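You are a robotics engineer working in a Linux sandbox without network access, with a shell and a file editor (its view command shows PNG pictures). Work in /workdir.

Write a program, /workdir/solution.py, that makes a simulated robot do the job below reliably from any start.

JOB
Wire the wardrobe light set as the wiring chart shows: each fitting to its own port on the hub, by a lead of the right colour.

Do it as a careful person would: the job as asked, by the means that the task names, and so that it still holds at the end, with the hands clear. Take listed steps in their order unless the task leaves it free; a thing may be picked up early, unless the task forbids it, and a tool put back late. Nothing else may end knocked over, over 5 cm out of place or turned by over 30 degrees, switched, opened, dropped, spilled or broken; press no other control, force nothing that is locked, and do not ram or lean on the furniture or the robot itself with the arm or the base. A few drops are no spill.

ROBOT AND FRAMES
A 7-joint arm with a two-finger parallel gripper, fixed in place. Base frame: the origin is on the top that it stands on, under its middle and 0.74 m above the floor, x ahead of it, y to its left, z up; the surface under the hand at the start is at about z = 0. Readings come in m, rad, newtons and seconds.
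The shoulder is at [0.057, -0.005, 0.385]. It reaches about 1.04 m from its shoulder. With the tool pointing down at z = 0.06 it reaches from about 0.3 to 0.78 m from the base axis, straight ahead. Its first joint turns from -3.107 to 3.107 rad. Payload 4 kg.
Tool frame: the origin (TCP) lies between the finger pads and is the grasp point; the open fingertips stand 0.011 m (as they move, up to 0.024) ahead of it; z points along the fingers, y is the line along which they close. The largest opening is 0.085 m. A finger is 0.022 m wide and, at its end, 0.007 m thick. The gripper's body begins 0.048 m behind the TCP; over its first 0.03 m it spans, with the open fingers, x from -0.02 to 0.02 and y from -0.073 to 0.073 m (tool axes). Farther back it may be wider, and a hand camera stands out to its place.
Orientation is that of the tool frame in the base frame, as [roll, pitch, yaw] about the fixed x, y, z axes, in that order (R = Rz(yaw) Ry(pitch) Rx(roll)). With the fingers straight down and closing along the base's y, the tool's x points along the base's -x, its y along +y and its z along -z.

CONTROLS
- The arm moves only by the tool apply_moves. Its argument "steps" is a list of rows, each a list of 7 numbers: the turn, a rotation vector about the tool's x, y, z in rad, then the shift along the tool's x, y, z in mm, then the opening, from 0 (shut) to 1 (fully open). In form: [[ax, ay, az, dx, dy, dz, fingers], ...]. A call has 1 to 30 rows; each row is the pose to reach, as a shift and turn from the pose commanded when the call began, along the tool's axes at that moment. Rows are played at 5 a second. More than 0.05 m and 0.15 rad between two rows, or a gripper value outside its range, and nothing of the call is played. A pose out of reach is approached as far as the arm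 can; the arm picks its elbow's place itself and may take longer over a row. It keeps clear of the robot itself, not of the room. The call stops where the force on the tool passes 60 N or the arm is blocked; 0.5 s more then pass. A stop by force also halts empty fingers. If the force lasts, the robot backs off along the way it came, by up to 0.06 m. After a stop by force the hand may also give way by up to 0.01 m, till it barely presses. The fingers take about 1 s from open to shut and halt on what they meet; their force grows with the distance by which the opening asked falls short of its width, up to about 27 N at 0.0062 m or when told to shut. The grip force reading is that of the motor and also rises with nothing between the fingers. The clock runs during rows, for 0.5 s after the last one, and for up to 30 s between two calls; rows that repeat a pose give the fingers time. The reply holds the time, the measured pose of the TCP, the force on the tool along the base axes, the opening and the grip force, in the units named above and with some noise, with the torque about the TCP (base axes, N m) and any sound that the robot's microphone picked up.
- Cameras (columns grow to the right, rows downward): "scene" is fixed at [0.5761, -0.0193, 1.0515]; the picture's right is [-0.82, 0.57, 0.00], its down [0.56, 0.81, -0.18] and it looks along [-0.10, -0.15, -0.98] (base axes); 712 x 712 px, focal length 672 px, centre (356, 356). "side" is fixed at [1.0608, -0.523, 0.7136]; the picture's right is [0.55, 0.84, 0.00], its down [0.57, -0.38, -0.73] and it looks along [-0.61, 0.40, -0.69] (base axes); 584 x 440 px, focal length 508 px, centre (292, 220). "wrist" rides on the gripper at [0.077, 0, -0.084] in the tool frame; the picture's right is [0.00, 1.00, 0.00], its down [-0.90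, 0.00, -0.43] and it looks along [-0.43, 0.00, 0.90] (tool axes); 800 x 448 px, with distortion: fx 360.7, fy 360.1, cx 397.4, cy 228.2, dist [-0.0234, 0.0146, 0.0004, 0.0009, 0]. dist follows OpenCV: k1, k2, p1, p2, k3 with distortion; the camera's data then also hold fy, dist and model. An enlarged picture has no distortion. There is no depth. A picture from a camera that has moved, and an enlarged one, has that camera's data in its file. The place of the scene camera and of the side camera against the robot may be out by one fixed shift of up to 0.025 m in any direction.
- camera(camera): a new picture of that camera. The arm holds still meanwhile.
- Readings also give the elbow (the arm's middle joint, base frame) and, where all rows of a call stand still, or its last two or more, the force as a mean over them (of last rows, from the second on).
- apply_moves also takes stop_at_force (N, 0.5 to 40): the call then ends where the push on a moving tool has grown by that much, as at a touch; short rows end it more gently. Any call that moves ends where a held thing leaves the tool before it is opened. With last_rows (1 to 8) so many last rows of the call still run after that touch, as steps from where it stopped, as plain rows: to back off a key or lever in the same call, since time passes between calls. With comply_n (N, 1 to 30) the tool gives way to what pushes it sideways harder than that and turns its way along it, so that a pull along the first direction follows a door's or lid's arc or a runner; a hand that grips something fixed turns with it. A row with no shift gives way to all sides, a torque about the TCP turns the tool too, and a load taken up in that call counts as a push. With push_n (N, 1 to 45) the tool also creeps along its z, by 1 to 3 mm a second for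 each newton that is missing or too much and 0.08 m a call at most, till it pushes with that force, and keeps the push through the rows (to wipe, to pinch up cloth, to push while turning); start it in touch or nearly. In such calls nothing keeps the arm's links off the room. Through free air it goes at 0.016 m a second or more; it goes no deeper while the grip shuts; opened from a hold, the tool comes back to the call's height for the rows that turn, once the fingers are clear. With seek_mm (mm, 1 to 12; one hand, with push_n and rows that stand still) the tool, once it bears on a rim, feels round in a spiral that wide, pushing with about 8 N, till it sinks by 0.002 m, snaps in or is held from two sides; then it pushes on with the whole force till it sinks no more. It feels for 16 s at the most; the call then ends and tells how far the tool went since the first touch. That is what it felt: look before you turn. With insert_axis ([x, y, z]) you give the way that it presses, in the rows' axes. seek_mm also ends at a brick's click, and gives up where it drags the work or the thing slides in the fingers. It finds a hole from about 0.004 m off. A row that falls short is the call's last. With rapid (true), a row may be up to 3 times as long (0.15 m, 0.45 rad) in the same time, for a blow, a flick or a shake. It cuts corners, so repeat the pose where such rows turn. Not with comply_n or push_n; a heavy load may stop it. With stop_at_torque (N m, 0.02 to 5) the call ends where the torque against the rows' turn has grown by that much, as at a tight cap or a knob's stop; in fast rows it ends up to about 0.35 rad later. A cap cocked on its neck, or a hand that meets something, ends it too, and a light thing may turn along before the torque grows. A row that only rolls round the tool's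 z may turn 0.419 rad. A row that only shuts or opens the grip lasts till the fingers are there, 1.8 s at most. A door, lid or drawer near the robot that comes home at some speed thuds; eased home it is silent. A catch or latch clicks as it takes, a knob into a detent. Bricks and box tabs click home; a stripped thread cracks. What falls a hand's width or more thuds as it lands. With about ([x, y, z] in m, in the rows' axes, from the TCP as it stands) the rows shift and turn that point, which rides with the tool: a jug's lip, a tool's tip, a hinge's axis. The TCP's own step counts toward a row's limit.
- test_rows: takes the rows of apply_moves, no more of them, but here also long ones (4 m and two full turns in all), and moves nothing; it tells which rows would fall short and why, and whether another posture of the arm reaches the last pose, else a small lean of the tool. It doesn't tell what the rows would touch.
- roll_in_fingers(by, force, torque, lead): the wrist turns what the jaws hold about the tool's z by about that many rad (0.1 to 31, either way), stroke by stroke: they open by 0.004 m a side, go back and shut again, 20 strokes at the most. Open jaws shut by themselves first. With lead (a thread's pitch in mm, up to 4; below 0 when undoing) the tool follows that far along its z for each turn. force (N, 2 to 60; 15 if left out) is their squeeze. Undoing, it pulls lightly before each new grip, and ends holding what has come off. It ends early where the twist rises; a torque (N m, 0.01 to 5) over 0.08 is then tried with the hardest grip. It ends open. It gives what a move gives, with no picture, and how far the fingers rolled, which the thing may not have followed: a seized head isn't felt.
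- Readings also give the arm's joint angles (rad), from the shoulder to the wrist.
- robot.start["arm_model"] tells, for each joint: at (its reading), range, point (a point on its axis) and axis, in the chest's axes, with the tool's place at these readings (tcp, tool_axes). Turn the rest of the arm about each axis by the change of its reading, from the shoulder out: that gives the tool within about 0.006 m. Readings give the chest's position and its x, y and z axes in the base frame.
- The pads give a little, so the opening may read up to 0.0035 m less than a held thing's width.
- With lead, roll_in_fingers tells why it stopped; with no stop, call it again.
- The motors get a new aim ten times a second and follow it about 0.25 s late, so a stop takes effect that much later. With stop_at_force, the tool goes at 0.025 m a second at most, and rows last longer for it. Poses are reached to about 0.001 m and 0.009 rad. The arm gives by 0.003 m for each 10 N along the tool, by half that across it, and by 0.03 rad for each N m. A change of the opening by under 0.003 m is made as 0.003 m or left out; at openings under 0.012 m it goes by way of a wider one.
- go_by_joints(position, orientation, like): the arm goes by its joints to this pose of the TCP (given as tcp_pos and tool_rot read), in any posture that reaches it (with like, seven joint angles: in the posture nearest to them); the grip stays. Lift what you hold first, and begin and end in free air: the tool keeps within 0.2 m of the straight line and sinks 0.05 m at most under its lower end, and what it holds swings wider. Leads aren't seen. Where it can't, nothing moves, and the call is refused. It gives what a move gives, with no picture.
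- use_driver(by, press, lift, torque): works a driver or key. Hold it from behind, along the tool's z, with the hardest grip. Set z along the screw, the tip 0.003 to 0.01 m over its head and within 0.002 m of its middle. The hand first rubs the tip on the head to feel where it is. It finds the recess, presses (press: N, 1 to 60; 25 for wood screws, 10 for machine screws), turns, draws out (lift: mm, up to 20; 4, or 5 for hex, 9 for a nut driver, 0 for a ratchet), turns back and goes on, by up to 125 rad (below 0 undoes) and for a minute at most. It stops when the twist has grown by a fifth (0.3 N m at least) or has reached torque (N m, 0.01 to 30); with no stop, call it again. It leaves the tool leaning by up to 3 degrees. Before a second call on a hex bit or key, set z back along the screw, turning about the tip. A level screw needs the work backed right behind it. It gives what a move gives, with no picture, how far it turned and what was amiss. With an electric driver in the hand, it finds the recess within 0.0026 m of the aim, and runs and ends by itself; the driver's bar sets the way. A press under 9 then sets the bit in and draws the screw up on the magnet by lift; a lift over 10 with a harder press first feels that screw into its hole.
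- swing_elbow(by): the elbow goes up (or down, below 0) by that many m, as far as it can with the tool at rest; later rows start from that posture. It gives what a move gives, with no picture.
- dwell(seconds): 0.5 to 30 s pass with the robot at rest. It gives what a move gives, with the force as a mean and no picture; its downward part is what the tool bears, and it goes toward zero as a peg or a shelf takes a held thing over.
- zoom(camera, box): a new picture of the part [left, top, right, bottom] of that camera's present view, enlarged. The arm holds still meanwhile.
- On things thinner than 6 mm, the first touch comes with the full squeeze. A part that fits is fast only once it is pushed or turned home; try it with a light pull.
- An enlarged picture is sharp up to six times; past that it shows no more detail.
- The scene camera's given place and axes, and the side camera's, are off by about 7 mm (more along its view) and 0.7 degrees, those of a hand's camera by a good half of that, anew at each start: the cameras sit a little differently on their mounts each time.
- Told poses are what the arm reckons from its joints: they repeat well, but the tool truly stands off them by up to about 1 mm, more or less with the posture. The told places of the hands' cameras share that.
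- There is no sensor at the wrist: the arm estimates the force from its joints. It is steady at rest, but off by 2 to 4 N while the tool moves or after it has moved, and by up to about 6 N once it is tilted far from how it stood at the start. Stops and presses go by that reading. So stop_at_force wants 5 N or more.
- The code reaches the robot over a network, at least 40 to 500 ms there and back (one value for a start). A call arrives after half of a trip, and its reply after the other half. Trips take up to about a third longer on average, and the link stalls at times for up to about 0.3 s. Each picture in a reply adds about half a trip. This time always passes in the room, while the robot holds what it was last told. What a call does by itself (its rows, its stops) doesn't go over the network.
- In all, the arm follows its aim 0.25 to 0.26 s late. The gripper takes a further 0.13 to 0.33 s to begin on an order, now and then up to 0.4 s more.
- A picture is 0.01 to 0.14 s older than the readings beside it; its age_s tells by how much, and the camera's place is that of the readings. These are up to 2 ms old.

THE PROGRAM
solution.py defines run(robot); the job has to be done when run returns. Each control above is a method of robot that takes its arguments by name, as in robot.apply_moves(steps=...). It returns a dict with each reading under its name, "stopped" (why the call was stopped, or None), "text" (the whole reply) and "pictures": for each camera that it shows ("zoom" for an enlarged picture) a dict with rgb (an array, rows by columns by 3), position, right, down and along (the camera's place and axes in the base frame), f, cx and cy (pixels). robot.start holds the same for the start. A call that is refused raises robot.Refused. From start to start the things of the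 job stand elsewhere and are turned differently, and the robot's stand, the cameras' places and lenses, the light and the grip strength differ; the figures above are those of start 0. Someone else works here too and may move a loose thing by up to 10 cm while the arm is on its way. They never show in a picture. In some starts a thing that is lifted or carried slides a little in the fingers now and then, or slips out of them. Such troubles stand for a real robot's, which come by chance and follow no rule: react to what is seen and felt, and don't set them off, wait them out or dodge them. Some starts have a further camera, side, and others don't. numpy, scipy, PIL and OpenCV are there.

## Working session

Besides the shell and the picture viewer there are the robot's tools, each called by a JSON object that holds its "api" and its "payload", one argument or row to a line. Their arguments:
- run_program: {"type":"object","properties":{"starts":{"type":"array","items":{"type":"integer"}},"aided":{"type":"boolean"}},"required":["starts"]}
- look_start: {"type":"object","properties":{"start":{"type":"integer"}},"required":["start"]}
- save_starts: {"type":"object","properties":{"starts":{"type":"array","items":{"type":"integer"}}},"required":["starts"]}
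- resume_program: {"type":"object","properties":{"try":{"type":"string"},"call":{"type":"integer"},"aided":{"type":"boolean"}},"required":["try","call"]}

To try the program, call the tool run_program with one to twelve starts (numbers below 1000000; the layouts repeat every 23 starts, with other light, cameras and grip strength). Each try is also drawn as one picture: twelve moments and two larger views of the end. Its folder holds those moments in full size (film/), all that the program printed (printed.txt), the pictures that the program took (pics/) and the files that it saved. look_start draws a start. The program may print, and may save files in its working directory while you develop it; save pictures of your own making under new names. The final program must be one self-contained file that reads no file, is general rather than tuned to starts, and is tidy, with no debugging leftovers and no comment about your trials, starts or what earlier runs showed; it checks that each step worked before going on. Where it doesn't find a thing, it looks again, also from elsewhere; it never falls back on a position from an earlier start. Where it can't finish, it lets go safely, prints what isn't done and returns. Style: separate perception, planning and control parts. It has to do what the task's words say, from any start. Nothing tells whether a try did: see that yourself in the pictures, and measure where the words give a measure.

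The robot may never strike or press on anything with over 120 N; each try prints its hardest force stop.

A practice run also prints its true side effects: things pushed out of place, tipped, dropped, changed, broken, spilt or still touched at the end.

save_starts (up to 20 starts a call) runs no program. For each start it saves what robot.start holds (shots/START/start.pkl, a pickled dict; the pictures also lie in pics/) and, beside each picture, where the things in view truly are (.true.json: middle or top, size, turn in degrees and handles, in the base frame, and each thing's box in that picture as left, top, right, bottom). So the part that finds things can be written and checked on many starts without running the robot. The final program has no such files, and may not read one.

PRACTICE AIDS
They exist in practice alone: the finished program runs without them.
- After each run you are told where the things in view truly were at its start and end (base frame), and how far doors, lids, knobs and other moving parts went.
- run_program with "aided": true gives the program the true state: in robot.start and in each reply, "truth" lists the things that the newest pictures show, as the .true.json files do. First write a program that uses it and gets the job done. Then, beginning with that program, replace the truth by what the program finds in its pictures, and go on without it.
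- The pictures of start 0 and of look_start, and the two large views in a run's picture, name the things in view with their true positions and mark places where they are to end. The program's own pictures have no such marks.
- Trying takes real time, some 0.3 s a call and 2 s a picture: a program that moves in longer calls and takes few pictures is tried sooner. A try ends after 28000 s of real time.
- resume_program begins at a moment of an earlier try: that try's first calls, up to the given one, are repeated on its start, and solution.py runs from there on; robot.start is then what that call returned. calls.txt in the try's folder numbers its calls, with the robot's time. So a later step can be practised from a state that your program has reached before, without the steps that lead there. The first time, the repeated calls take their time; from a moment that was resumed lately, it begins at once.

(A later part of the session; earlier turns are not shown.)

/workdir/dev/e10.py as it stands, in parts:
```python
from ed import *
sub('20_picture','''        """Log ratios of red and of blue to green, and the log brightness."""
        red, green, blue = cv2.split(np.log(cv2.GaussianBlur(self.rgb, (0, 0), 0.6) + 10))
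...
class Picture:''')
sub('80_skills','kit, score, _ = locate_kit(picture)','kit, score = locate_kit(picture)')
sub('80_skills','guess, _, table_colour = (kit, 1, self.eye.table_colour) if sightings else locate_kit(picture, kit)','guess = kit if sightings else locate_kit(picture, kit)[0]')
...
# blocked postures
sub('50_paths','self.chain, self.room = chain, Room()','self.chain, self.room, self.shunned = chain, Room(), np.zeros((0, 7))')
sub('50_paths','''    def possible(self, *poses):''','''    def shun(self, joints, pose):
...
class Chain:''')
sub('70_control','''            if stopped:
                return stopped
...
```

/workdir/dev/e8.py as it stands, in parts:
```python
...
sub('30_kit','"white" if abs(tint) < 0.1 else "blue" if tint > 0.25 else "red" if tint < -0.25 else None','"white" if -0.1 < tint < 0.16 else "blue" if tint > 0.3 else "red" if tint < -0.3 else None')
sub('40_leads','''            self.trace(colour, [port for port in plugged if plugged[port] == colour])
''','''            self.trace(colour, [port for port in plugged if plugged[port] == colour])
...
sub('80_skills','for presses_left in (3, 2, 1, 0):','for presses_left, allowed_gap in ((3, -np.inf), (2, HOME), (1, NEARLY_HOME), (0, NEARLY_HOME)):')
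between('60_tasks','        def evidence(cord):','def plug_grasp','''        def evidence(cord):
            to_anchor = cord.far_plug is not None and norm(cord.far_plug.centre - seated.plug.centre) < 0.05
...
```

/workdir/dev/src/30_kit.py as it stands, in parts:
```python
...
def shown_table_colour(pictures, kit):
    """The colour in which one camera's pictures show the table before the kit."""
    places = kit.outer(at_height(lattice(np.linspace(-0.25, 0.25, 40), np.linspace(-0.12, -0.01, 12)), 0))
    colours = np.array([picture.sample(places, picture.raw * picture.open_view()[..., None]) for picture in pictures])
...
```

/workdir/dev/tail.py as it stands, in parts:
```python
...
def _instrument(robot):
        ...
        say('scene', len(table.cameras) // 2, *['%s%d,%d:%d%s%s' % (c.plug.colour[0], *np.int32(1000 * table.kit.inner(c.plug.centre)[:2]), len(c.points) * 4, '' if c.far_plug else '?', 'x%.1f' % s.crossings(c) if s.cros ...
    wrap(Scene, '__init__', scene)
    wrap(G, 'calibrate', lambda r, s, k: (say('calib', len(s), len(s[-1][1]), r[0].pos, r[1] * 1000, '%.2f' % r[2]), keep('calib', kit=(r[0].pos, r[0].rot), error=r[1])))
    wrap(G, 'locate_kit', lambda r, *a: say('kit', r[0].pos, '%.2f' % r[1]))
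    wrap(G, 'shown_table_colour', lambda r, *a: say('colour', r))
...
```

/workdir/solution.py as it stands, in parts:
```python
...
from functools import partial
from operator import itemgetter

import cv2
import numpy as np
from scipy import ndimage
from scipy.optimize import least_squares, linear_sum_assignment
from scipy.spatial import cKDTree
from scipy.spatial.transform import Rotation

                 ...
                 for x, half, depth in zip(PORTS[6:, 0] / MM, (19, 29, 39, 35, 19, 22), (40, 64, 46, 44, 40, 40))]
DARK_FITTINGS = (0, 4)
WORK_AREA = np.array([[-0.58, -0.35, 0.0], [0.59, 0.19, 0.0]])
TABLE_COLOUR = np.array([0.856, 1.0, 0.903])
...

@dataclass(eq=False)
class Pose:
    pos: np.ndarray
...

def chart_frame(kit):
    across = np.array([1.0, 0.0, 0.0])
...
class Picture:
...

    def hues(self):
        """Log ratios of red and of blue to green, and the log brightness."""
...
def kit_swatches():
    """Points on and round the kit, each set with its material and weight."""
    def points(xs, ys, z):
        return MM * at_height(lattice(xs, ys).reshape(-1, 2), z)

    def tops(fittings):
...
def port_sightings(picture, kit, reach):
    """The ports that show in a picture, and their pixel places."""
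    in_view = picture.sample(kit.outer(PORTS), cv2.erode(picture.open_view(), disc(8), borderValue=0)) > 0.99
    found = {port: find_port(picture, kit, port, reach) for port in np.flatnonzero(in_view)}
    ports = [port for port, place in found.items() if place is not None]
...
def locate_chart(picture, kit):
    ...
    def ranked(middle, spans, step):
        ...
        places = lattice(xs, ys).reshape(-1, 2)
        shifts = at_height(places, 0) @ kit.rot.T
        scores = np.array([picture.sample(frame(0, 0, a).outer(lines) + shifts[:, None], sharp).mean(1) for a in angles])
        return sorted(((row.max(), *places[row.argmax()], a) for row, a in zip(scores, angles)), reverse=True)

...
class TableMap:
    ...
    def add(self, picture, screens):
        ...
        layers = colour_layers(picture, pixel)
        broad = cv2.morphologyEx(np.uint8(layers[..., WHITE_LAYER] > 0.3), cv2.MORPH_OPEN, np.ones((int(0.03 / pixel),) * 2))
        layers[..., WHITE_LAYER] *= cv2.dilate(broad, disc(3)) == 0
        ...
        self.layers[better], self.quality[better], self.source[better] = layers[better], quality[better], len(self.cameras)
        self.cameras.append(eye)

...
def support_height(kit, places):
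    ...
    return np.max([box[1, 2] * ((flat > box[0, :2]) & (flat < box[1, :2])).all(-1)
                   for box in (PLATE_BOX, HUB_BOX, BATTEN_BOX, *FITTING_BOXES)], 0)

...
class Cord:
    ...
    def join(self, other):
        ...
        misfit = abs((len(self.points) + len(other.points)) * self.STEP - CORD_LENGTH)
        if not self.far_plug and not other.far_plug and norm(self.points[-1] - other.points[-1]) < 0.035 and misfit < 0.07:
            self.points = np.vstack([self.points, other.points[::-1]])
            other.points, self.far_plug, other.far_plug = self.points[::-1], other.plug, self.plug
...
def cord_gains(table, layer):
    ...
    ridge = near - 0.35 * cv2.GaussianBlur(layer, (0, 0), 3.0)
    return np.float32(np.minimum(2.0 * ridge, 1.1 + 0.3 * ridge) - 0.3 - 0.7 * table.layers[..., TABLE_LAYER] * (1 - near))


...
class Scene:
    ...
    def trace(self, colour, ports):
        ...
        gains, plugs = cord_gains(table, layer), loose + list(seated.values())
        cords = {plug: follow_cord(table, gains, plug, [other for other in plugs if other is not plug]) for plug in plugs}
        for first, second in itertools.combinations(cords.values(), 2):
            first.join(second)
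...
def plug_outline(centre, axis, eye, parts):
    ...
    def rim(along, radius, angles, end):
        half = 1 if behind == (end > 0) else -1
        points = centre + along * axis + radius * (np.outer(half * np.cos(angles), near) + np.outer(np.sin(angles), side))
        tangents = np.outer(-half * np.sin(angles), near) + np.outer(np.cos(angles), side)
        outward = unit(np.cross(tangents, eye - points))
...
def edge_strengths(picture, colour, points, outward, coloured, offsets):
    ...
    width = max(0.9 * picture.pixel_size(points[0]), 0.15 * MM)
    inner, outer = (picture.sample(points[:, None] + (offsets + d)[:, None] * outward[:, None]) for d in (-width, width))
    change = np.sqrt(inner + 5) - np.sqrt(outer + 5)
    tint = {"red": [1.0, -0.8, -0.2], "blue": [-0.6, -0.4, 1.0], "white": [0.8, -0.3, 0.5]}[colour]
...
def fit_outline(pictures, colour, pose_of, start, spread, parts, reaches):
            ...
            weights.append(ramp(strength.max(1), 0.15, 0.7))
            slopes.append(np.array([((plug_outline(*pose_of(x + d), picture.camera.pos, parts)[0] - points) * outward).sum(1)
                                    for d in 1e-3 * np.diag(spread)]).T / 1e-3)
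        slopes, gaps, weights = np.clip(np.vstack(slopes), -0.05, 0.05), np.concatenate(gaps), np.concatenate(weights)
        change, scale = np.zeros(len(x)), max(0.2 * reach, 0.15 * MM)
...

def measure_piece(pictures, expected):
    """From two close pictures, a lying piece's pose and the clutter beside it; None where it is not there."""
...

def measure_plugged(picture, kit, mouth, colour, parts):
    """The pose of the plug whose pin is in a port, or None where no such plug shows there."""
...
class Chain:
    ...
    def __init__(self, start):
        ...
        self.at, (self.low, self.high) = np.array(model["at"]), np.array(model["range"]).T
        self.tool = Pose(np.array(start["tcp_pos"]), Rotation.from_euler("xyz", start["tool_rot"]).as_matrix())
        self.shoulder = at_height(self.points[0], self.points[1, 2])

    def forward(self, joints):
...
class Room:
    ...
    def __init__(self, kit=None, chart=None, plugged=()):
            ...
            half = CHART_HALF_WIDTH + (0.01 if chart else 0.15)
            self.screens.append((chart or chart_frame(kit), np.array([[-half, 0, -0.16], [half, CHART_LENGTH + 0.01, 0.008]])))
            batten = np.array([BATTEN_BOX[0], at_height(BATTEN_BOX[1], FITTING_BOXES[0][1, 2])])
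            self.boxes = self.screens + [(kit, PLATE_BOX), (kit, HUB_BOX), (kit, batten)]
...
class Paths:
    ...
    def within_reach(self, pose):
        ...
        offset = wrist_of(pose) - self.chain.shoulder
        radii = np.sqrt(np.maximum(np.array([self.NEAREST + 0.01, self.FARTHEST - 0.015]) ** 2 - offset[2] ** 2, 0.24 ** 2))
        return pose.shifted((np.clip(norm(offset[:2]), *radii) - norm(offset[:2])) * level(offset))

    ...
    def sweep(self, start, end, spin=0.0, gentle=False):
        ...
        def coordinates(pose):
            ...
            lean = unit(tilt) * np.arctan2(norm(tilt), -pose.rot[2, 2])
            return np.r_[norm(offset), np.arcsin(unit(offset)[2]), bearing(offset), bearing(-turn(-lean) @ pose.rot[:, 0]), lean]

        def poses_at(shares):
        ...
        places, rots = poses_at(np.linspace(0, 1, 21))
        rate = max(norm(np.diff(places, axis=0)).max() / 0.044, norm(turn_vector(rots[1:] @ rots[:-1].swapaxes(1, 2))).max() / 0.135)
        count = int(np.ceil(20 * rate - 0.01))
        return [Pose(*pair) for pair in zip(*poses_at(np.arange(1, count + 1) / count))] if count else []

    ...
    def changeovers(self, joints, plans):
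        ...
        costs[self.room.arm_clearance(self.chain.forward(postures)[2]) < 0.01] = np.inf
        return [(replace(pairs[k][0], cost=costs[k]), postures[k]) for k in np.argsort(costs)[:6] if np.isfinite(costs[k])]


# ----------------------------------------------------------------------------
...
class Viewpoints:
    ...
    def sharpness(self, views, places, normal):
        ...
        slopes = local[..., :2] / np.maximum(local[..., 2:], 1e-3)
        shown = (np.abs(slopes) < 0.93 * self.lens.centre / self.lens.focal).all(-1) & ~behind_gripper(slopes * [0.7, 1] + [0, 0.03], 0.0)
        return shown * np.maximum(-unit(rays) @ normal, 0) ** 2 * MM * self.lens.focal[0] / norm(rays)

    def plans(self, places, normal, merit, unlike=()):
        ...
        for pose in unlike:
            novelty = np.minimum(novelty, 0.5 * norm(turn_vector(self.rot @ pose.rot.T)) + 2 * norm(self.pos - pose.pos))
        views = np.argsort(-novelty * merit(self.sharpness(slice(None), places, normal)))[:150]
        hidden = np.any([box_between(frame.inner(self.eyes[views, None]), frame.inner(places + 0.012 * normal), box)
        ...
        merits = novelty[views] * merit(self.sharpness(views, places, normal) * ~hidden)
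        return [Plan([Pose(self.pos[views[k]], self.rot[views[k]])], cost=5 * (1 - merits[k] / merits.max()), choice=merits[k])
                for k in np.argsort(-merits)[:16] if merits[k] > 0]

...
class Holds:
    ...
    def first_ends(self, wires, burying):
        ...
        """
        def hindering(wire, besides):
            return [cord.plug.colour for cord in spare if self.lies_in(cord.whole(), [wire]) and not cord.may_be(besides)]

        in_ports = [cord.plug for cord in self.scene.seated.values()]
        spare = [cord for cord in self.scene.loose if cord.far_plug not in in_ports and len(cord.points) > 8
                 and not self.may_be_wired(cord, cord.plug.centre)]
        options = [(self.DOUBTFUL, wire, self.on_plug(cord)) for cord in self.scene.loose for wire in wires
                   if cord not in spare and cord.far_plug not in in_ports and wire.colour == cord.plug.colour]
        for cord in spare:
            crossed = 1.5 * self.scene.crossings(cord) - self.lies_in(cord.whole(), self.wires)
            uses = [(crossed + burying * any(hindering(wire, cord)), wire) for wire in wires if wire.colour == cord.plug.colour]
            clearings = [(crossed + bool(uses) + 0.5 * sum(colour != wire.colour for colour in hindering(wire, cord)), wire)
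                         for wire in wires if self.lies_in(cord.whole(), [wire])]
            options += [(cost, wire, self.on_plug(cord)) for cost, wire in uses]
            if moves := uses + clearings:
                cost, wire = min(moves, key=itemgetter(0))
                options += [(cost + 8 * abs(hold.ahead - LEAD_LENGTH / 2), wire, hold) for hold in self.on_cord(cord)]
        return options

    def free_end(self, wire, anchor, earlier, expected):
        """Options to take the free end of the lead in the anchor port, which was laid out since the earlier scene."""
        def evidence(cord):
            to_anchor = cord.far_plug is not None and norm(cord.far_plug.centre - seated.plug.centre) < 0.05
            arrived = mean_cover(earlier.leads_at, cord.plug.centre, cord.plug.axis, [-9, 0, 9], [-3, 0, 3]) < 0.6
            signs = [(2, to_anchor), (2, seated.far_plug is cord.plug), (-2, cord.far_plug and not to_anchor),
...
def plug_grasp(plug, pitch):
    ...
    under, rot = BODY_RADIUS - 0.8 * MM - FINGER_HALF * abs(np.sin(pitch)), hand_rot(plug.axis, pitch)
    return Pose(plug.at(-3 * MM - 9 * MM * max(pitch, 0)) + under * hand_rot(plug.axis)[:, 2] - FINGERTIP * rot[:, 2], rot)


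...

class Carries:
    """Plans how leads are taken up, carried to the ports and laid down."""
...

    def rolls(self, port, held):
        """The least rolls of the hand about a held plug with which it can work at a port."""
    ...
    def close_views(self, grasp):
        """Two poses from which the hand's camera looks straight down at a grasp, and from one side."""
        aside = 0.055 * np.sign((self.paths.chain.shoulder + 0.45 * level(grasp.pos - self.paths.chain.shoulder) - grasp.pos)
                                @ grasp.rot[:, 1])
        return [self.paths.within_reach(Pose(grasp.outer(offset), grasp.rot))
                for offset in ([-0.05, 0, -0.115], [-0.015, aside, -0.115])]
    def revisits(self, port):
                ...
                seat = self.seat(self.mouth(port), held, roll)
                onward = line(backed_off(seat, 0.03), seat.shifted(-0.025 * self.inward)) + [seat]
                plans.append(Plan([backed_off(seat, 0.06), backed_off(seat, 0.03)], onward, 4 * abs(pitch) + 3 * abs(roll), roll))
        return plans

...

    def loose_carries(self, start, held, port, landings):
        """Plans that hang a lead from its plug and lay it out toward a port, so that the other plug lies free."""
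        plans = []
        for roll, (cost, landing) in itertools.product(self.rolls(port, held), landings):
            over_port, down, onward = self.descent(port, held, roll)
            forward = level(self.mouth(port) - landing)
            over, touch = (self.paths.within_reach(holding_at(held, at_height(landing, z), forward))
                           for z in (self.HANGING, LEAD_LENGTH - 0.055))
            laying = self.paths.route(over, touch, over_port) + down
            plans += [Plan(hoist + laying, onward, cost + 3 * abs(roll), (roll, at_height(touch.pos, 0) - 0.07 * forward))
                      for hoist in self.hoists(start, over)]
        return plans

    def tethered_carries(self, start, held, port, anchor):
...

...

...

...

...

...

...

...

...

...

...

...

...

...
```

```bash
cd /workdir/dev; rm -rf src_v4; cp -r src src_v4; cat > e11.py <<'E'
from ed import *
sub('10_base','from scipy import ndimage\n','')
sub('10_base','from scipy.spatial import cKDTree\n','')
sub('10_base','''DARK_FITTINGS = (0, 4)
''','''WHITE_TOPPED_BOXES = [HUB_BOX, BATTEN_BOX, *FITTING_BOXES]
DARK_FITTINGS = (0, 4)
''')
sub('10_base','''@dataclass(eq=False)
class Pose:''','''def grid(xs, ys, z=0.0):
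    """A list of the points of a lattice at one height."""
    return at_height(lattice(xs, ys).reshape(-1, 2), z)


@dataclass(eq=False)
class Pose:''')
sub('10_base','''def chart_frame(kit):''','''def tool_pose(readings):
    return Pose(np.array(readings["tcp_pos"]), Rotation.from_euler("xyz", readings["tool_rot"]).as_matrix())


def chart_frame(kit):''')

sub('30_kit','''    def points(xs, ys, z):
        return MM * at_height(lattice(xs, ys).reshape(-1, 2), z)
''','''    def points(xs, ys, z):
        return MM * grid(xs, ys, z)
''')
sub('30_kit','kit.outer(at_height(lattice(np.linspace(-0.25, 0.25, 40), np.linspace(-0.12, -0.01, 12)), 0))','kit.outer(grid(np.linspace(-0.25, 0.25, 40), np.linspace(-0.12, -0.01, 12)))')
sub('30_kit','''        shifts = at_height(places, 0) @ kit.rot.T
        scores = np.array([picture.sample(frame(0, 0, a).outer(lines) + shifts[:, None], sharp).mean(1) for a in angles])
''','''        shifts = at_height(places, 0) @ kit.rot.T
        scores = [picture.sample(frame(0, 0, a).outer(lines) + shifts[:, None], sharp).mean(1) for a in angles]
''')

between('40_leads','        broad = cv2.morphologyEx(','        self.cameras.append(eye)','''        white, width = np.uint8(layers[..., WHITE_LAYER] > 0.3), int(0.03 / pixel)
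        broad = cv2.morphologyEx(white, cv2.MORPH_OPEN, np.ones((width, width)))
        layers[..., WHITE_LAYER] *= cv2.dilate(broad, disc(3)) == 0
        layers = cv2.remap(layers, pixels, None, cv2.INTER_LINEAR)
        layers[..., WHITE_LAYER] *= 1 - spread(behind([(self.kit, box) for box in WHITE_TOPPED_BOXES], 3 * MM))
        better = quality > 1.25 * self.quality
        self.layers[better], self.quality[better] = layers[better], quality[better]
        self.source[better] = len(self.cameras)
''')
sub('40_leads','(PLATE_BOX, HUB_BOX, BATTEN_BOX, *FITTING_BOXES)','(PLATE_BOX, *WHITE_TOPPED_BOXES)')
sub('40_leads','''        if not self.far_plug and not other.far_plug and norm(self.points[-1] - other.points[-1]) < 0.035 and misfit < 0.07:
''','''        meet = norm(self.points[-1] - other.points[-1]) < 0.035
        if meet and misfit < 0.07 and not self.far_plug and not other.far_plug:
''')
sub('40_leads','''    return np.float32(np.minimum(2.0 * ridge, 1.1 + 0.3 * ridge) - 0.3 - 0.7 * table.layers[..., TABLE_LAYER] * (1 - near))
''','''    bare = table.layers[..., TABLE_LAYER] * (1 - near)
    return np.float32(np.minimum(2.0 * ridge, 1.1 + 0.3 * ridge) - 0.3 - 0.7 * bare)
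''')
sub('40_leads','''        cords = {plug: follow_cord(table, gains, plug, [other for other in plugs if other is not plug]) for plug in plugs}
''','''        cords = {plug: follow_cord(table, gains, plug, [end for end in plugs if end is not plug]) for plug in plugs}
''')
sub('40_leads','''        points = centre + along * axis + radius * (np.outer(half * np.cos(angles), near) + np.outer(np.sin(angles), side))
''','''        spokes = np.outer(half * np.cos(angles), near) + np.outer(np.sin(angles), side)
        points = centre + along * axis + radius * spokes
''')
sub('40_leads','''    inner, outer = (picture.sample(points[:, None] + (offsets + d)[:, None] * outward[:, None]) for d in (-width, width))
''','''    inner, outer = (picture.sample(points[:, None] + (offsets + aside)[:, None] * outward[:, None])
                    for aside in (-width, width))
''')
sub('40_leads','''            slopes.append(np.array([((plug_outline(*pose_of(x + d), picture.camera.pos, parts)[0] - points) * outward).sum(1)
                                    for d in 1e-3 * np.diag(spread)]).T / 1e-3)
''','''            nudged = [plug_outline(*pose_of(x + d), picture.camera.pos, parts)[0] for d in 1e-3 * np.diag(spread)]
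            slopes.append(((nudged - points) * outward).sum(2).T / 1e-3)
''')
between('40_leads','def measure_piece(','def measure_plugged(','''def search_level(likeness, expected):
    """The pose near an expected piece, at its height, at which likeness(centres, axes) is greatest."""
    centre, axis = expected.centre, expected.axis
    for step, count, swing in ((1.5 * MM, 14, 0.4), (0.3 * MM, 6, 0.08)):
        offsets = step * np.arange(-count, count + 1)
        shifts = lattice(offsets if expected.is_plug else [0], offsets).reshape(-1, 2) @ [axis, np.cross(UP, axis)]
        centres, axes = centre + shifts, heading(bearing(axis) + np.linspace(-swing, swing, 9))
        scores = likeness(centres[:, None], axes[None]) - 12 * norm(shifts)[:, None]
        i, j = np.unravel_index(scores.argmax(), scores.shape)
        centre, axis = centres[i], axes[j]
    return replace(expected, centre=centre, axis=axis)


def search_ray(likenesses, piece, eye):
    """The pose, looking the same from the eye, on which several views agree best; None where they do not."""
    ray = unit(eye - piece.centre)
    heights, slopes = np.arange(piece.radius, 0.1, 0.5 * MM), np.linspace(-0.7, 0.7, 15)
    centres = piece.centre + np.outer((heights - piece.centre[2]) / ray[2], ray)
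    axes = unit(piece.axis + np.outer(slopes, ray))
    scores = np.mean([likeness(centres[:, None], axes[None]) for likeness in likenesses], 0)
    sunk = np.abs(axes[:, 2]) * (0.012 if piece.is_plug else 0.03) > heights[:, None] - piece.radius + MM
    i, j = np.unravel_index(np.argmax(scores - 2 * heights[:, None] - 0.15 * np.abs(slopes) - sunk), scores.shape)
    return replace(piece, centre=centres[i], axis=axes[j]) if scores[i, j] > 0.4 else None


def refine_plug(pictures, plug):
    """The exact pose of a lying plug, or None where its outline does not show."""
    def pose_of(x):
        return plug.centre + x[:3], unit(plug.axis + x[3] * np.cross(UP, plug.axis) + x[4] * UP)

    x, share = fit_outline(pictures, plug.colour, pose_of, np.zeros(5), np.array([0.004, 0.004, 0.006, 0.2, 0.3]),
                           ["body"], MM * np.array([2.0, 1.4, 1.0, 0.7, 0.7]))
    return Piece(plug.colour, *pose_of(x)) if share > 0.5 else None


def measure_piece(pictures, expected):
    """From two close pictures, a lying piece's pose and the clutter beside it; None where it is not there."""
    layers = [colour_layers(picture, picture.pixel_size(expected.centre)) for picture in pictures]
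    samples = [partial(picture.sample, image=layer[..., COLOURS.index(expected.colour)].copy())
               for picture, layer in zip(pictures, layers)]
    likenesses = [partial(plug_likeness if expected.is_plug else cord_likeness, sample) for sample in samples]
    piece = search_ray(likenesses, search_level(likenesses[0], expected), pictures[0].camera.pos)
    if piece and piece.is_plug:
        piece = refine_plug(pictures, piece)
    leads_at = partial(pictures[0].sample, image=layers[0][..., :TABLE_LAYER].max(-1))
    return (piece, clutter(leads_at, piece)) if piece else None


def measure_held_plug(picture, tool, held):
    """The pose in the tool's frame of the plug between the fingers; its distance from the camera is taken from held."""
    def moved(x):
        return replace(held, centre=held.centre + x[0] * across + [0, x[1], 0], axis=turn([0, x[2], 0]) @ held.axis)

    def pose_of(x):
        return tool.outer(moved(x).centre), tool.rot @ moved(x).axis

    across = unit(np.cross(held.centre - tool.inner(picture.camera.pos), [0, 1, 0]))
    spread, reaches = np.array([0.004, 0.001, 0.15]), MM * np.array([1.8, 1.2, 0.7, 0.5])
    fits = []
    for pitches, enough in (([0.0], 0.85), ([-0.25, 0.25, -0.5, 0.5], 0.65)):
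        fits += [fit_outline([picture], held.colour, pose_of, [along, 0, pitch], spread, ["pin"], reaches)
                 for along, pitch in itertools.product(MM * np.arange(-6, 7, 2), pitches)]
        x, share = max(fits, key=lambda fit: fit[1] - 0.02 * norm(fit[0] / spread))
        if share > enough:
            return moved(x)
    return None


''')

sub('50_paths','''        self.tool = Pose(np.array(start["tcp_pos"]), Rotation.from_euler("xyz", start["tool_rot"]).as_matrix())
        self.shoulder = at_height(self.points[0], self.points[1, 2])
''','''        self.tool, self.shoulder = tool_pose(start), at_height(self.points[0], self.points[1, 2])
''')
sub('50_paths','''            self.screens.append((chart or chart_frame(kit), np.array([[-half, 0, -0.16], [half, CHART_LENGTH + 0.01, 0.008]])))
''','''            board = np.array([[-half, 0, -0.16], [half, CHART_LENGTH + 0.01, 0.008]])
            self.screens.append((chart or chart_frame(kit), board))
''')
sub('50_paths','''        radii = np.sqrt(np.maximum(np.array([self.NEAREST + 0.01, self.FARTHEST - 0.015]) ** 2 - offset[2] ** 2, 0.24 ** 2))
''','''        limits = np.array([self.NEAREST + 0.01, self.FARTHEST - 0.015])
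        radii = np.sqrt(np.maximum(limits ** 2 - offset[2] ** 2, 0.24 ** 2))
''')
sub('50_paths','''            return np.r_[norm(offset), np.arcsin(unit(offset)[2]), bearing(offset), bearing(-turn(-lean) @ pose.rot[:, 0]), lean]
''','''            facing = bearing(-turn(-lean) @ pose.rot[:, 0])
            return np.r_[norm(offset), np.arcsin(unit(offset)[2]), bearing(offset), facing, lean]
''')
sub('50_paths','''        rate = max(norm(np.diff(places, axis=0)).max() / 0.044, norm(turn_vector(rots[1:] @ rots[:-1].swapaxes(1, 2))).max() / 0.135)
        count = int(np.ceil(20 * rate - 0.01))
''','''        strides, swings = norm(np.diff(places, axis=0)), norm(turn_vector(rots[1:] @ rots[:-1].swapaxes(1, 2)))
        count = int(np.ceil(20 * max(strides.max() / 0.044, swings.max() / 0.135) - 0.01))
''')
sub('50_paths','''        return [(replace(pairs[k][0], cost=costs[k]), postures[k]) for k in np.argsort(costs)[:6] if np.isfinite(costs[k])]
''','''        return [(replace(pairs[k][0], cost=costs[k]), postures[k])
                for k in np.argsort(costs)[:6] if np.isfinite(costs[k])]
''')

sub('60_tasks','''        shown = (np.abs(slopes) < 0.93 * self.lens.centre / self.lens.focal).all(-1) & ~behind_gripper(slopes * [0.7, 1] + [0, 0.03], 0.0)
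''','''        shown = (np.abs(slopes) < 0.93 * self.lens.centre / self.lens.focal).all(-1)
        shown &= ~behind_gripper(slopes * [0.7, 1] + [0, 0.03], 0.0)
''')
sub('60_tasks','''            novelty = np.minimum(novelty, 0.5 * norm(turn_vector(self.rot @ pose.rot.T)) + 2 * norm(self.pos - pose.pos))
''','''            difference = 0.5 * norm(turn_vector(self.rot @ pose.rot.T)) + 2 * norm(self.pos - pose.pos)
            novelty = np.minimum(novelty, difference)
''')
sub('60_tasks','''        return [Plan([Pose(self.pos[views[k]], self.rot[views[k]])], cost=5 * (1 - merits[k] / merits.max()), choice=merits[k])
''','''        poses = [Pose(self.pos[view], self.rot[view]) for view in views]
        return [Plan([poses[k]], cost=5 * (1 - merits[k] / merits.max()), choice=merits[k])
''')
between('60_tasks','        def hindering(wire, besides):','    def free_end(','''        def hindering(wire, besides):
            return [cord for cord in spare if self.lies_in(cord.whole(), [wire]) and not cord.may_be(besides)]

        def strangers(wire, besides):
            return sum(cord.plug.colour != wire.colour for cord in hindering(wire, besides))

        in_ports = [cord.plug for cord in self.scene.seated.values()]
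        spare = [cord for cord in self.scene.loose if cord.far_plug not in in_ports and len(cord.points) > 8
                 and not self.may_be_wired(cord, cord.plug.centre)]
        options = [(self.DOUBTFUL, wire, self.on_plug(cord)) for cord in self.scene.loose for wire in wires
                   if cord not in spare and cord.far_plug not in in_ports and wire.colour == cord.plug.colour]
        for cord in spare:
            crossed = 1.5 * self.scene.crossings(cord) - self.lies_in(cord.whole(), self.wires)
            uses = [(crossed + burying * any(hindering(wire, cord)), wire)
                    for wire in wires if wire.colour == cord.plug.colour]
            clearings = [(crossed + bool(uses) + 0.5 * strangers(wire, cord), wire)
                         for wire in wires if self.lies_in(cord.whole(), [wire])]
            options += [(cost, wire, self.on_plug(cord)) for cost, wire in uses]
            if moves := uses + clearings:
                cost, wire = min(moves, key=itemgetter(0))
                options += [(cost + 8 * abs(hold.ahead - LEAD_LENGTH / 2), wire, hold) for hold in self.on_cord(cord)]
        return options

''')
sub('60_tasks','''    return Pose(plug.at(-3 * MM - 9 * MM * max(pitch, 0)) + under * hand_rot(plug.axis)[:, 2] - FINGERTIP * rot[:, 2], rot)
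''','''    tips = plug.at(-3 * MM - 9 * MM * max(pitch, 0)) + under * hand_rot(plug.axis)[:, 2]
    return Pose(tips - FINGERTIP * rot[:, 2], rot)
''')
sub('60_tasks','''        aside = 0.055 * np.sign((self.paths.chain.shoulder + 0.45 * level(grasp.pos - self.paths.chain.shoulder) - grasp.pos)
                                @ grasp.rot[:, 1])
''','''        offset = grasp.pos - self.paths.chain.shoulder
        aside = 0.055 * np.sign((0.45 * level(offset) - offset) @ grasp.rot[:, 1])
''')
sub('60_tasks','''                onward = line(backed_off(seat, 0.03), seat.shifted(-0.025 * self.inward)) + [seat]
                plans.append(Plan([backed_off(seat, 0.06), backed_off(seat, 0.03)], onward, 4 * abs(pitch) + 3 * abs(roll), roll))
''','''                path = [backed_off(seat, 0.06), backed_off(seat, 0.03)]
                onward = line(path[-1], seat.shifted(-0.025 * self.inward)) + [seat]
                plans.append(Plan(path, onward, 4 * abs(pitch) + 3 * abs(roll), roll))
''')
sub('60_tasks','''    def rolls(self, port, held):''','''    def holding(self, held, place, height, forward):
        """The pose that holds a piece over a place, pointing forward, or as near to it as the arm can."""
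        return self.paths.within_reach(holding_at(held, at_height(place, height), forward))

    def rolls(self, port, held):''')
between('60_tasks','    def loose_carries(','    def leashed(','''    def loose_carries(self, start, held, port, landings):
        """Plans that hang a lead from its plug and lay it out toward a port, so that the other plug lies free."""
        plans = []
        for roll, (cost, landing) in itertools.product(self.rolls(port, held), landings):
            over_port, down, onward = self.descent(port, held, roll)
            forward = level(self.mouth(port) - landing)
            over, touch = (self.holding(held, landing, z, forward) for z in (self.HANGING, LEAD_LENGTH - 0.055))
            laying, free_end = self.paths.route(over, touch, over_port) + down, at_height(touch.pos, 0) - 0.07 * forward
            plans += [Plan(hoist + laying, onward, cost + 3 * abs(roll), (roll, free_end))
                      for hoist in self.hoists(start, over)]
        return plans

    def tethered_carries(self, start, held, port, anchor):
        """Plans that bring the free plug of a lead, seated in the anchor port, round to another port.

        Turning the plug against the way that it travels leaves a loop in the cord, which costs extra.
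        """
        forward, span = level(start.rot @ held.axis), PORTS[port, 0] - PORTS[anchor, 0]
        offset = at_height(start.outer(held.centre) - self.mouth(anchor), 0)
        eased = self.paths.within_reach(start.shifted(0.06 * UP - 0.01 * unit(offset)))
        lifted = self.holding(held, self.mouth(anchor) + min(norm(offset), 0.25) * unit(offset), self.OVER_KIT, forward)
        facing = self.holding(held, self.kit.outer([PORTS[port, 0], -0.08, 0]), self.OVER_KIT, self.inward)
        rise, bent = self.paths.route(start, eased, lifted), wrapped(bearing(forward) - bearing(-self.inward))
        plans = []
        for roll, way in itertools.product(self.rolls(port, held), (1, -1)):
            over_port, down, onward = self.descent(port, held, roll)
            swing = self.paths.sweep(lifted, facing, way * np.pi - bent) + self.paths.sweep(facing, over_port)
            plans.append(Plan(rise + swing + down, onward, 3 * abs(roll) + 20 * max(-way * span, 0), (roll, None)))
        return plans

''')
between('60_tasks','    def parkings(','    def lowerings(','''    def layouts(self, ahead, anchor, count=4000):
        """Many ways to lay down a lead that is held this far from the wanted plug."""
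        chance = np.random.default_rng(0)
        if anchor is None:
            ends = self.kit.outer(chance.uniform(*WORK_AREA, (count, 3)))
            ways, hang = heading(chance.uniform(-np.pi, np.pi, count)), max(ahead, LEAD_LENGTH - ahead)
            forwards = ways if ahead < 0.1 else np.cross(UP, ways) * chance.choice([-1, 1], (count, 1))
        else:
            forwards = heading(bearing(-self.inward) + chance.uniform(-1.5, 1.5, count))
            runs = (LEAD_LENGTH - ahead) * chance.uniform(0.55, 0.9, (count, 1))
            ends = at_height(self.mouth(anchor), 0) + runs * forwards
            ways, hang = -forwards, min(ahead, 0.6 * (LEAD_LENGTH - ahead))
        touches = ends - 0.8 * np.clip(hang - 0.04, 0, 0.3) * ways
        spots = ends + ahead * forwards if ahead < 0.1 else ends - (ahead - 0.04) * ways
        return Layouts(hang, touches, ends, forwards, spots, np.linspace(ends, ends - hang * ways, 8))

    def hindrance(self, layouts, scene, room):
        """The cost of a loose lead's lying near an edge, on other things or where wires are to go."""
        trails = layouts.trails
        return (8 * ramp(scene.edge_distance(trails).min(0), 0.08, 0.02)
                + 50 * box_distance(self.kit.inner(layouts.spots), WORK_AREA)
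                + 5 * ramp(self.paths.room.distance(at_height(trails, 0.06)).min(0), 0.12, 0.02) ** 2
                + 2 * ramp(room(trails), 0.04, 0.0).mean(0)
                + 12 * ramp(zone_distance(self.kit, self.wires, trails).min(0), 0.08, 0.0) ** 2
                + ramp(np.abs(self.kit.inner(trails)[..., 0]), 0.3, 0.1).mean(0))

    def parkings(self, start, held, ahead, scene, room, anchor):
        """Plans that lay a held lead down so that the plug ahead comes to lie free and within easy reach."""
        hang, touches, ends, forwards, spots, _ = layouts = self.layouts(ahead, anchor)
        costs = (10 * ramp(room(spots), 0.08, -0.02) ** 2 + self.awkwardness(spots) + 0.5 * self.awkwardness(ends)
                 + 3 * ramp(room(ends), 0.02, 0.0) + norm(touches - start.pos))
        if anchor is None:
            costs += self.hindrance(layouts, scene, room) + 0.5 * self.awkwardness(touches)
        else:
            slack = LEAD_LENGTH - ahead - norm(ends - self.mouth(anchor))
            dragged = (start.pos - ends) @ (start.rot @ held.axis)
            costs += 8 * slack + 6 * ramp(dragged, 0.2, 0) * (ahead > hang + 0.03)
        hanging = max(hang + 0.065 * (anchor is None), self.OVER_KIT), max(hang - 0.02, 0.06)
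        plans = []
        for _ in range(8):
            k = costs.argmin()
            over, touch = (self.holding(held, touches[k], z, forwards[k]) for z in hanging)
            low, end = (self.holding(held, ends[k], z, forwards[k]) for z in (0.04, fingertip_depth(held) + 5 * MM))
            for hoist in self.hoists(start, over):
                path = hoist + self.paths.route(over, touch, low, end)
                if anchor is not None:
                    path = self.leashed(start, path, held, anchor, LEAD_LENGTH - ahead)
                plans.append(Plan(path, cost=costs[k], choice=spots[k]))
            costs[norm(ends - ends[k]) + 0.1 * norm(forwards - forwards[k]) < 0.06] = np.inf
        return plans

''')
sub('60_tasks','''class Carries:''','''class Layouts(NamedTuple):
    """Ways to lay a lead down: it hangs, touches the table and is drawn out to the hand's end place.

    There the held piece points forward, the wanted plug lies at its spot and the cord along its trail.
    """
    hang: float
    touches: np.ndarray
    ends: np.ndarray
    forwards: np.ndarray
    spots: np.ndarray
    trails: np.ndarray


class Carries:''')
sub('10_base','from operator import itemgetter\n','from operator import itemgetter\nfrom typing import NamedTuple\n')
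sub('60_tasks','at_height(lattice(np.linspace(-0.4, 0.4, 9), [-0.02, -0.1, -0.16, -0.24]).reshape(-1, 2), 0)','grid(np.linspace(-0.4, 0.4, 9), [-0.02, -0.1, -0.16, -0.24])')
sub('60_tasks','''            grasps = [(3 * abs(pitch) + abs(skew), cord_grasp(self.kit, piece, way * turn(skew * UP) @ piece.axis, pitch))
''','''            grasps = [(3 * abs(pitch) + abs(skew),
                       cord_grasp(self.kit, piece, way * turn(skew * UP) @ piece.axis, pitch))
''')
sub('60_tasks','"""Plans to look closely at a piece, after which one of its count best grasps and carries(grasp, held) can follow."""','"""Plans to look closely at a piece, so that one of its best grasps and carries(grasp, held) can follow."""')

sub('70_control','''        self.pose = Pose(np.array(reply["tcp_pos"]), Rotation.from_euler("xyz", reply["tool_rot"]).as_matrix())
        self.joints, self.force, self.gap = np.array(reply["joint angles"]), np.array(reply["wrist_force"]), reply["finger_gap"]
''','''        self.pose, self.joints, self.gap = tool_pose(reply), np.array(reply["joint angles"]), reply["finger_gap"]
''')
sub('70_control','''    def choose(self, plans):''','''    def can_go_straight(self, pose):
        return self.paths.best(self.joints, [Plan(line(self.pose, pose))]) is not None

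    def choose(self, plans):''')
sub('70_control','''        return unit(lens.camera.pos - place)[2] > 0.7 and lens.sample(place, cv2.erode(lens.open_view(), disc(20), borderValue=0)) > 0.99
''','''        return unit(lens.camera.pos - place)[2] > 0.7 and lens.shows(place, 20)
''')
sub('20_picture','''    def hues(self):''','''    def shows(self, points, margin):
        """Whether points lie in the open view, with a margin in pixels."""
        return self.sample(points, cv2.erode(self.open_view(), disc(margin), borderValue=0)) > 0.99

    def hues(self):''')
sub('30_kit','''    in_view = picture.sample(kit.outer(PORTS), cv2.erode(picture.open_view(), disc(8), borderValue=0)) > 0.99
''','''    in_view = picture.shows(kit.outer(PORTS), 8)
''')

sub('60_tasks','''@dataclass(eq=False)
class Hold:''','''def sharp_up_to(enough):
    """The merit of views that show many places, where more sharpness than enough does not count."""
    return lambda sharpness: np.minimum(sharpness, enough).sum(1)


@dataclass(eq=False)
class Hold:''')
sub('80_skills','''            enough = 0.6 if sightings else 0.25
            if not self.go_to_view(kit.outer(PORTS), -kit.rot[:, 1], lambda sharp: np.minimum(sharp, enough).sum(1), poses):
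''','''            if not self.go_to_view(kit.outer(PORTS), -kit.rot[:, 1], sharp_up_to(0.6 if sightings else 0.25), poses):
''')
sub('80_skills','at_height(lattice(np.linspace(-0.2, 0.2, 9), [0.11, 0.18, 0.25]).reshape(-1, 2), 0)','grid(np.linspace(-0.2, 0.2, 9), [0.11, 0.18, 0.25])')
sub('80_skills','at_height(lattice(*spans).reshape(-1, 2), 0)','grid(*spans)')
between('80_skills','        doubtful, poses, inward = set(plugged)','                if plug and seat_gap(plug, mouths[port]) < HOME','''        doubtful, poses, mouths = set(plugged), [], self.kit.outer(PORTS)
        seats = mouths - SEATED * self.kit.rot[:, 1]
        while doubtful and len(poses) < 4 and self.go_to_view(seats[list(doubtful)], UP, sharp_up_to(1), poses):
            poses.append(self.arm.pose)
            for port in [port for port in doubtful if self.eye.looks_down_on(seats[port])]:
                picture = self.eye.close_up(seats[port], 0.03)
                plug = measure_plugged(picture, self.kit, mouths[port], plugged[port], ["body"])
''')
sub('80_skills','''    SAG = 0.6 * MM
''','''    # How far a lifted piece sinks between the soft pads.
    SAG = 0.6 * MM
''')
sub('80_skills','if self.arm.paths.best(self.arm.joints, [Plan(line(self.arm.pose, seat.shifted(-CATCH * self.inward)))]) is None:','if not self.arm.can_go_straight(seat.shifted(-CATCH * self.inward)):')
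sub('80_skills','''        shift, swing = self.arm.paths.chain.give(self.arm.joints, force * self.inward, np.cross(mouth - pose.pos, force * self.inward))
''','''        push = force * self.inward
        shift, swing = self.arm.paths.chain.give(self.arm.joints, push, np.cross(mouth - pose.pos, push))
''')
sub('80_skills','''        aims = [self.loaded(pose.shifted(offset), mouth, force) for offset, force in zip(offsets, np.linspace(*forces, 16))]
''','''        aims = [self.loaded(pose.shifted(offset), mouth, force)
                for offset, force in zip(offsets, np.linspace(*forces, len(shares)))]
''')
sub('80_skills','return pose if self.arm.paths.best(self.arm.joints, [Plan(line(self.arm.pose, pose))]) else','return pose if self.arm.can_go_straight(pose) else')
sub('80_skills','''            if "snap" in arm.heard or gone > travel:
                break
            if arm.follow(line(arm.aim, self.loaded(start.shifted(gone * self.inward + trim), mouth, force), 0.002), pressing=True):
                break
''','''            aim = self.loaded(start.shifted(gone * self.inward + trim), mouth, force)
            if "snap" in arm.heard or gone > travel or arm.follow(line(arm.aim, aim, 0.002), pressing=True):
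                break
''')
sub('80_skills','''        self.held = replace(self.held, centre=self.held.centre + np.clip(short / (self.arm.pose.rot @ ray @ self.inward), -MM, 3 * MM) * ray)
''','''        farther = np.clip(short / (self.arm.pose.rot @ ray @ self.inward), -MM, 3 * MM)
        self.held = replace(self.held, centre=self.held.centre + farther * ray)
''')
sub('80_skills','''                    self.press(self.straightened(plug, mouth) if plug else arm.pose, mouth, (12, 16, 20, 24, 28), 7 * MM)
''','''                    start = self.straightened(plug, mouth) if plug else arm.pose
                    self.press(start, mouth, (12, 16, 20, 24, 28), 7 * MM)
''')
sub('80_skills','"""Take a plug that stands out of its seat by the tail and push on its shoulder, where the fingers cannot slide."""','"""Take a plug that is not home by the tail and push on its shoulder, where the fingers cannot slide."""')

sub('90_job','''        self.advance(self.search(areas, [wire.colour], lambda holds: holds.free_end(wire, self.anchor, self.earlier, self.expected)))
''','''        free_end = partial(Holds.free_end, wire=wire, anchor=self.anchor, earlier=self.earlier, expected=self.expected)
        self.advance(self.search(areas, [wire.colour], free_end))
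''')
sub('90_job','lambda holds: holds.first_ends(wires, burying))','partial(Holds.first_ends, wires=wires, burying=burying))')
sub('90_job','''        return cost + 40 * hold.clutter + norm(hold.piece.centre - self.kit.pos) + 2 * self.failures_near(hold) + by_cord
''','''        distance = norm(hold.piece.centre - self.kit.pos)
        return cost + 40 * hold.clutter + distance + 2 * self.failures_near(hold) + by_cord
''')
sub('90_job','''            parkings = self.carries.parkings(arm.pose, held, self.hold.ahead, self.scene, self.scene.room_without(self.hold.cord), self.anchor)
''','''            room = self.scene.room_without(self.hold.cord)
            parkings = self.carries.parkings(arm.pose, held, self.hold.ahead, self.scene, room, self.anchor)
''')
sub('90_job','''        print("\\n".join(f"Not done: {wire}." for wire in job.unfinished()) or "Done: every fitting is wired to its port.")''','''        for wire in job.wires:
            print(f"{'Wired' if job.is_done(wire) else 'Not done'}: {wire}.")''')
sub('90_job','''    def unfinished(self):
        return [wire for wire in self.wires if not {wire.hub, wire.fitting} <= self.fitter.home]
''','''    def is_done(self, wire):
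        return {wire.hub, wire.fitting} <= self.fitter.home
''')
sub('tail.py','''    wrap(Scene, '__init__', scene)
''','''    wrap(Scene, '__init__', scene)
    wrap(Arm, 'read', lambda r, s, reply: setattr(s, 'force', np.array(reply['wrist_force'])))
''')
E
python e11.py; grep -n '\.force' src/*.py; awk 'length>120 {print FILENAME":"FNR": "$0}' src/*.py
cat > build.sh <<'E'
#!/bin/bash
# build.sh final | build.sh [dev [extra.py]]
cd /workdir/dev
python - "$@" <<'P'
import glob,sys,ast
files=sorted(glob.glob('src/*.py'))
if sys.argv[1:2]!=['final']: files+=['rec.py','tail.py']+sys.argv[2:]
s='\n\n\n'.join(open(f).read().strip('\n') for f in files)+'\n'
ast.parse(s); open('../solution.py','w').write(s); print(s.count('\n'),'lines')
P
E
./build.sh
```

```text
2408 lines
```

```bash
cd /workdir/dev; ls; ls src src_v4; wc -l src/*; cat build.sh; cat lib.py; ls ../runs | tail -20
```

```text
ba.py
base.py
brief.sh
build.sh
charts.pkl
cloud.npy
e1.py
e10.py
e11.py
e2.py
e3.py
e4.py
e5.py
e6.py
e7.py
e8.py
e9.py
ed.py
frame.npy
ikfit.py
kfit.py
kits.pkl
lib.py
limit.py
m2.py
maps.py
meas.py
meas2.py
mm.py
montage.py
ports.py
probe.py
rec.py
src
src_v1
src_v2
src_v3
src_v4
stage1.py
stiff.py
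survey.pkl
t10.py
t11.py
t12.py
t13.py
t14.py
t15.py
t16.py
t17.py
t18.py
t2.py
t3.py
t4.py
t5.py
t6.py
t7.py
t8.py
t9.py
t_cast.py
t_cast2.py
t_kit.py
t_kit2.py
t_kit3.py
t_m.py
tail.py
truths.py
util.py
src:
10_base.py
20_picture.py
30_kit.py
40_leads.py
50_paths.py
60_tasks.py
70_control.py
80_skills.py
90_job.py

src_v4:
10_base.py
20_picture.py
30_kit.py
40_leads.py
50_paths.py
60_tasks.py
70_control.py
80_skills.py
90_job.py
   180 src/10_base.py
   106 src/20_picture.py
   220 src/30_kit.py
   472 src/40_leads.py
   259 src/50_paths.py
   417 src/60_tasks.py
   153 src/70_control.py
   309 src/80_skills.py
   197 src/90_job.py
  2313 total
#!/bin/bash
# build.sh final | build.sh [dev [extra.py]]
cd /workdir/dev
python - "$@" <<'P'
import glob,sys,ast
files=sorted(glob.glob('src/*.py'))
if sys.argv[1:2]!=['final']: files+=['rec.py','tail.py']+sys.argv[2:]
s='\n\n\n'.join(open(f).read().strip('\n') for f in files)+'\n'
ast.parse(s); open('../solution.py','w').write(s); print(s.count('\n'),'lines')
P
import glob
exec(''.join(open(f).read() for f in sorted(glob.glob('/workdir/dev/src/*.py'))))
from util import *; from montage import load,mont
import time
np.set_printoptions(precision=3,suppress=True,linewidth=170)
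class Run:
    def __init__(s,name):
        s.name=name; s.L=loadrec(name); s.D=loaddump(name); c=[k for n,i,k in s.D if n=='calib'][-1]; s.kit=Pose(*c['kit']); s.error=c['error']
    def of(s,name): return [(i,k) for n,i,k in s.D if n==name]
    def state(s,i):
        while 'tcp_pos' not in s.L[i][2]: i-=1
        return s.L[i][2]
    def pose(s,i):
        r=s.state(i); return Pose(np.array(r['tcp_pos']),Rotation.from_euler('xyz',r['tool_rot']).as_matrix())
    def pic(s,i): return Picture(withrgb(dict(list(s.L[i][2]['pictures'].values())[0])),s.state(i)['finger_gap']).remount(s.error)
    def lastpics(s,i,n): return [s.pic(j) for j in [j for j in range(1,i+1) if s.L[j][2]['pictures']][-n:]]
def outlined(p,centre,axis,parts,im=None,col=(255,255,0)):
    im=np.uint8(p.rgb).copy() if im is None else im
    for u,v in p.project(plug_outline(centre,axis,p.camera.pos,parts)[0]): cv2.circle(im,(int(round(u)),int(round(v))),1,col,-1)
    return im

def rig(R):
    paths=Paths(Chain(R.L[0][2])); ch=R.of('chart')[-1][1]['chart']; paths.room=Room(R.kit,Pose(*ch)); return paths,Carries(paths,R.kit,WIRES)
def why(paths,joints,path):
    j=np.array([joints]); lo=np.full(4,9.)
    for row,p in enumerate(path):
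        m=j
        for s in (.5,1,1):
            c,e=paths.chain.step(m,p.pos[None],p.rot[None]); m=m+s*c
        b,f=paths.room.clearances(p.pos[None],p.rot[None]); a=paths.room.arm_clearance(paths.chain.forward(m)[2])
        v=dict(err=0.02-e[0],jump=.6-np.abs(m-j).max(),margin=paths.chain.margin(m)[0]-.02,body=b[0],arm=a[0],fing=f[0],wrist=abs(m[0,5])-.05)
        j=m; bad=[k for k in v if v[k]<0]; lo=np.minimum(lo,[v['margin'],min(v['body'],v['arm']),v['fing'],v['wrist']])
        if bad: return f'row {row}/{len(path)} {bad} q={np.round(m[0],2)} pos={p.pos}'
    return f'ok {lo}'
WIRES=[Wire(h,6+i,c) for i,(h,c) in enumerate(zip((1,3,0,5,2,4),('blue','white','red','white','blue','white')))]

def scene_at(R,i,colours=None):
    k=dict(R.of('scene'))[i]; paths,C=rig(R); paths.room=Room(R.kit,Pose(*R.of('chart')[-1][1]['chart']),k['ports']); table=TableMap(R.kit)
    for p in R.lastpics(i,k['n']): table.add(p,paths.room.screens)
    return paths,C,Scene(table,colours or k['colour'],k['ports']),np.array(R.state(i)['joint angles'])
def drawn(s):
    table=s.table
    im = np.uint8(np.clip(table.layers @ np.array([[255, 40, 40], [60, 90, 255], [255, 255, 255], [20, 70, 30]]) + 35 * (table.quality > 0)[..., None], 0, 255) * (0.5 + 0.5 * s.top[..., None]))
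    for i, c in enumerate(s.loose + list(s.seated.values())):
        cv2.polylines(im, [np.int32(table.cells(c.points)) + (2 if i % 2 else -2)], False, (255, 255, 0) if c.far_plug else (255, 0, 255), 1)
        a, b = np.int32(table.cells(c.plug.at(np.array([0, .04])))); cv2.arrowedLine(im, tuple(map(int, a)), tuple(map(int, b)), (0, 255, 255) if i<len(s.loose) else (255,160,0), 2)
    return im[::-1]
016_start23
016_start25
016_start29
016_start33
016_start38
020_start1002
020_start1004
020_start1020
020_start1027
020_start1028
020_start1037
020_start1038
020_start1039
020_start1042
020_start1046
020_start1050
020_start1051
021_start1046
022_start1046
023_start1046
```

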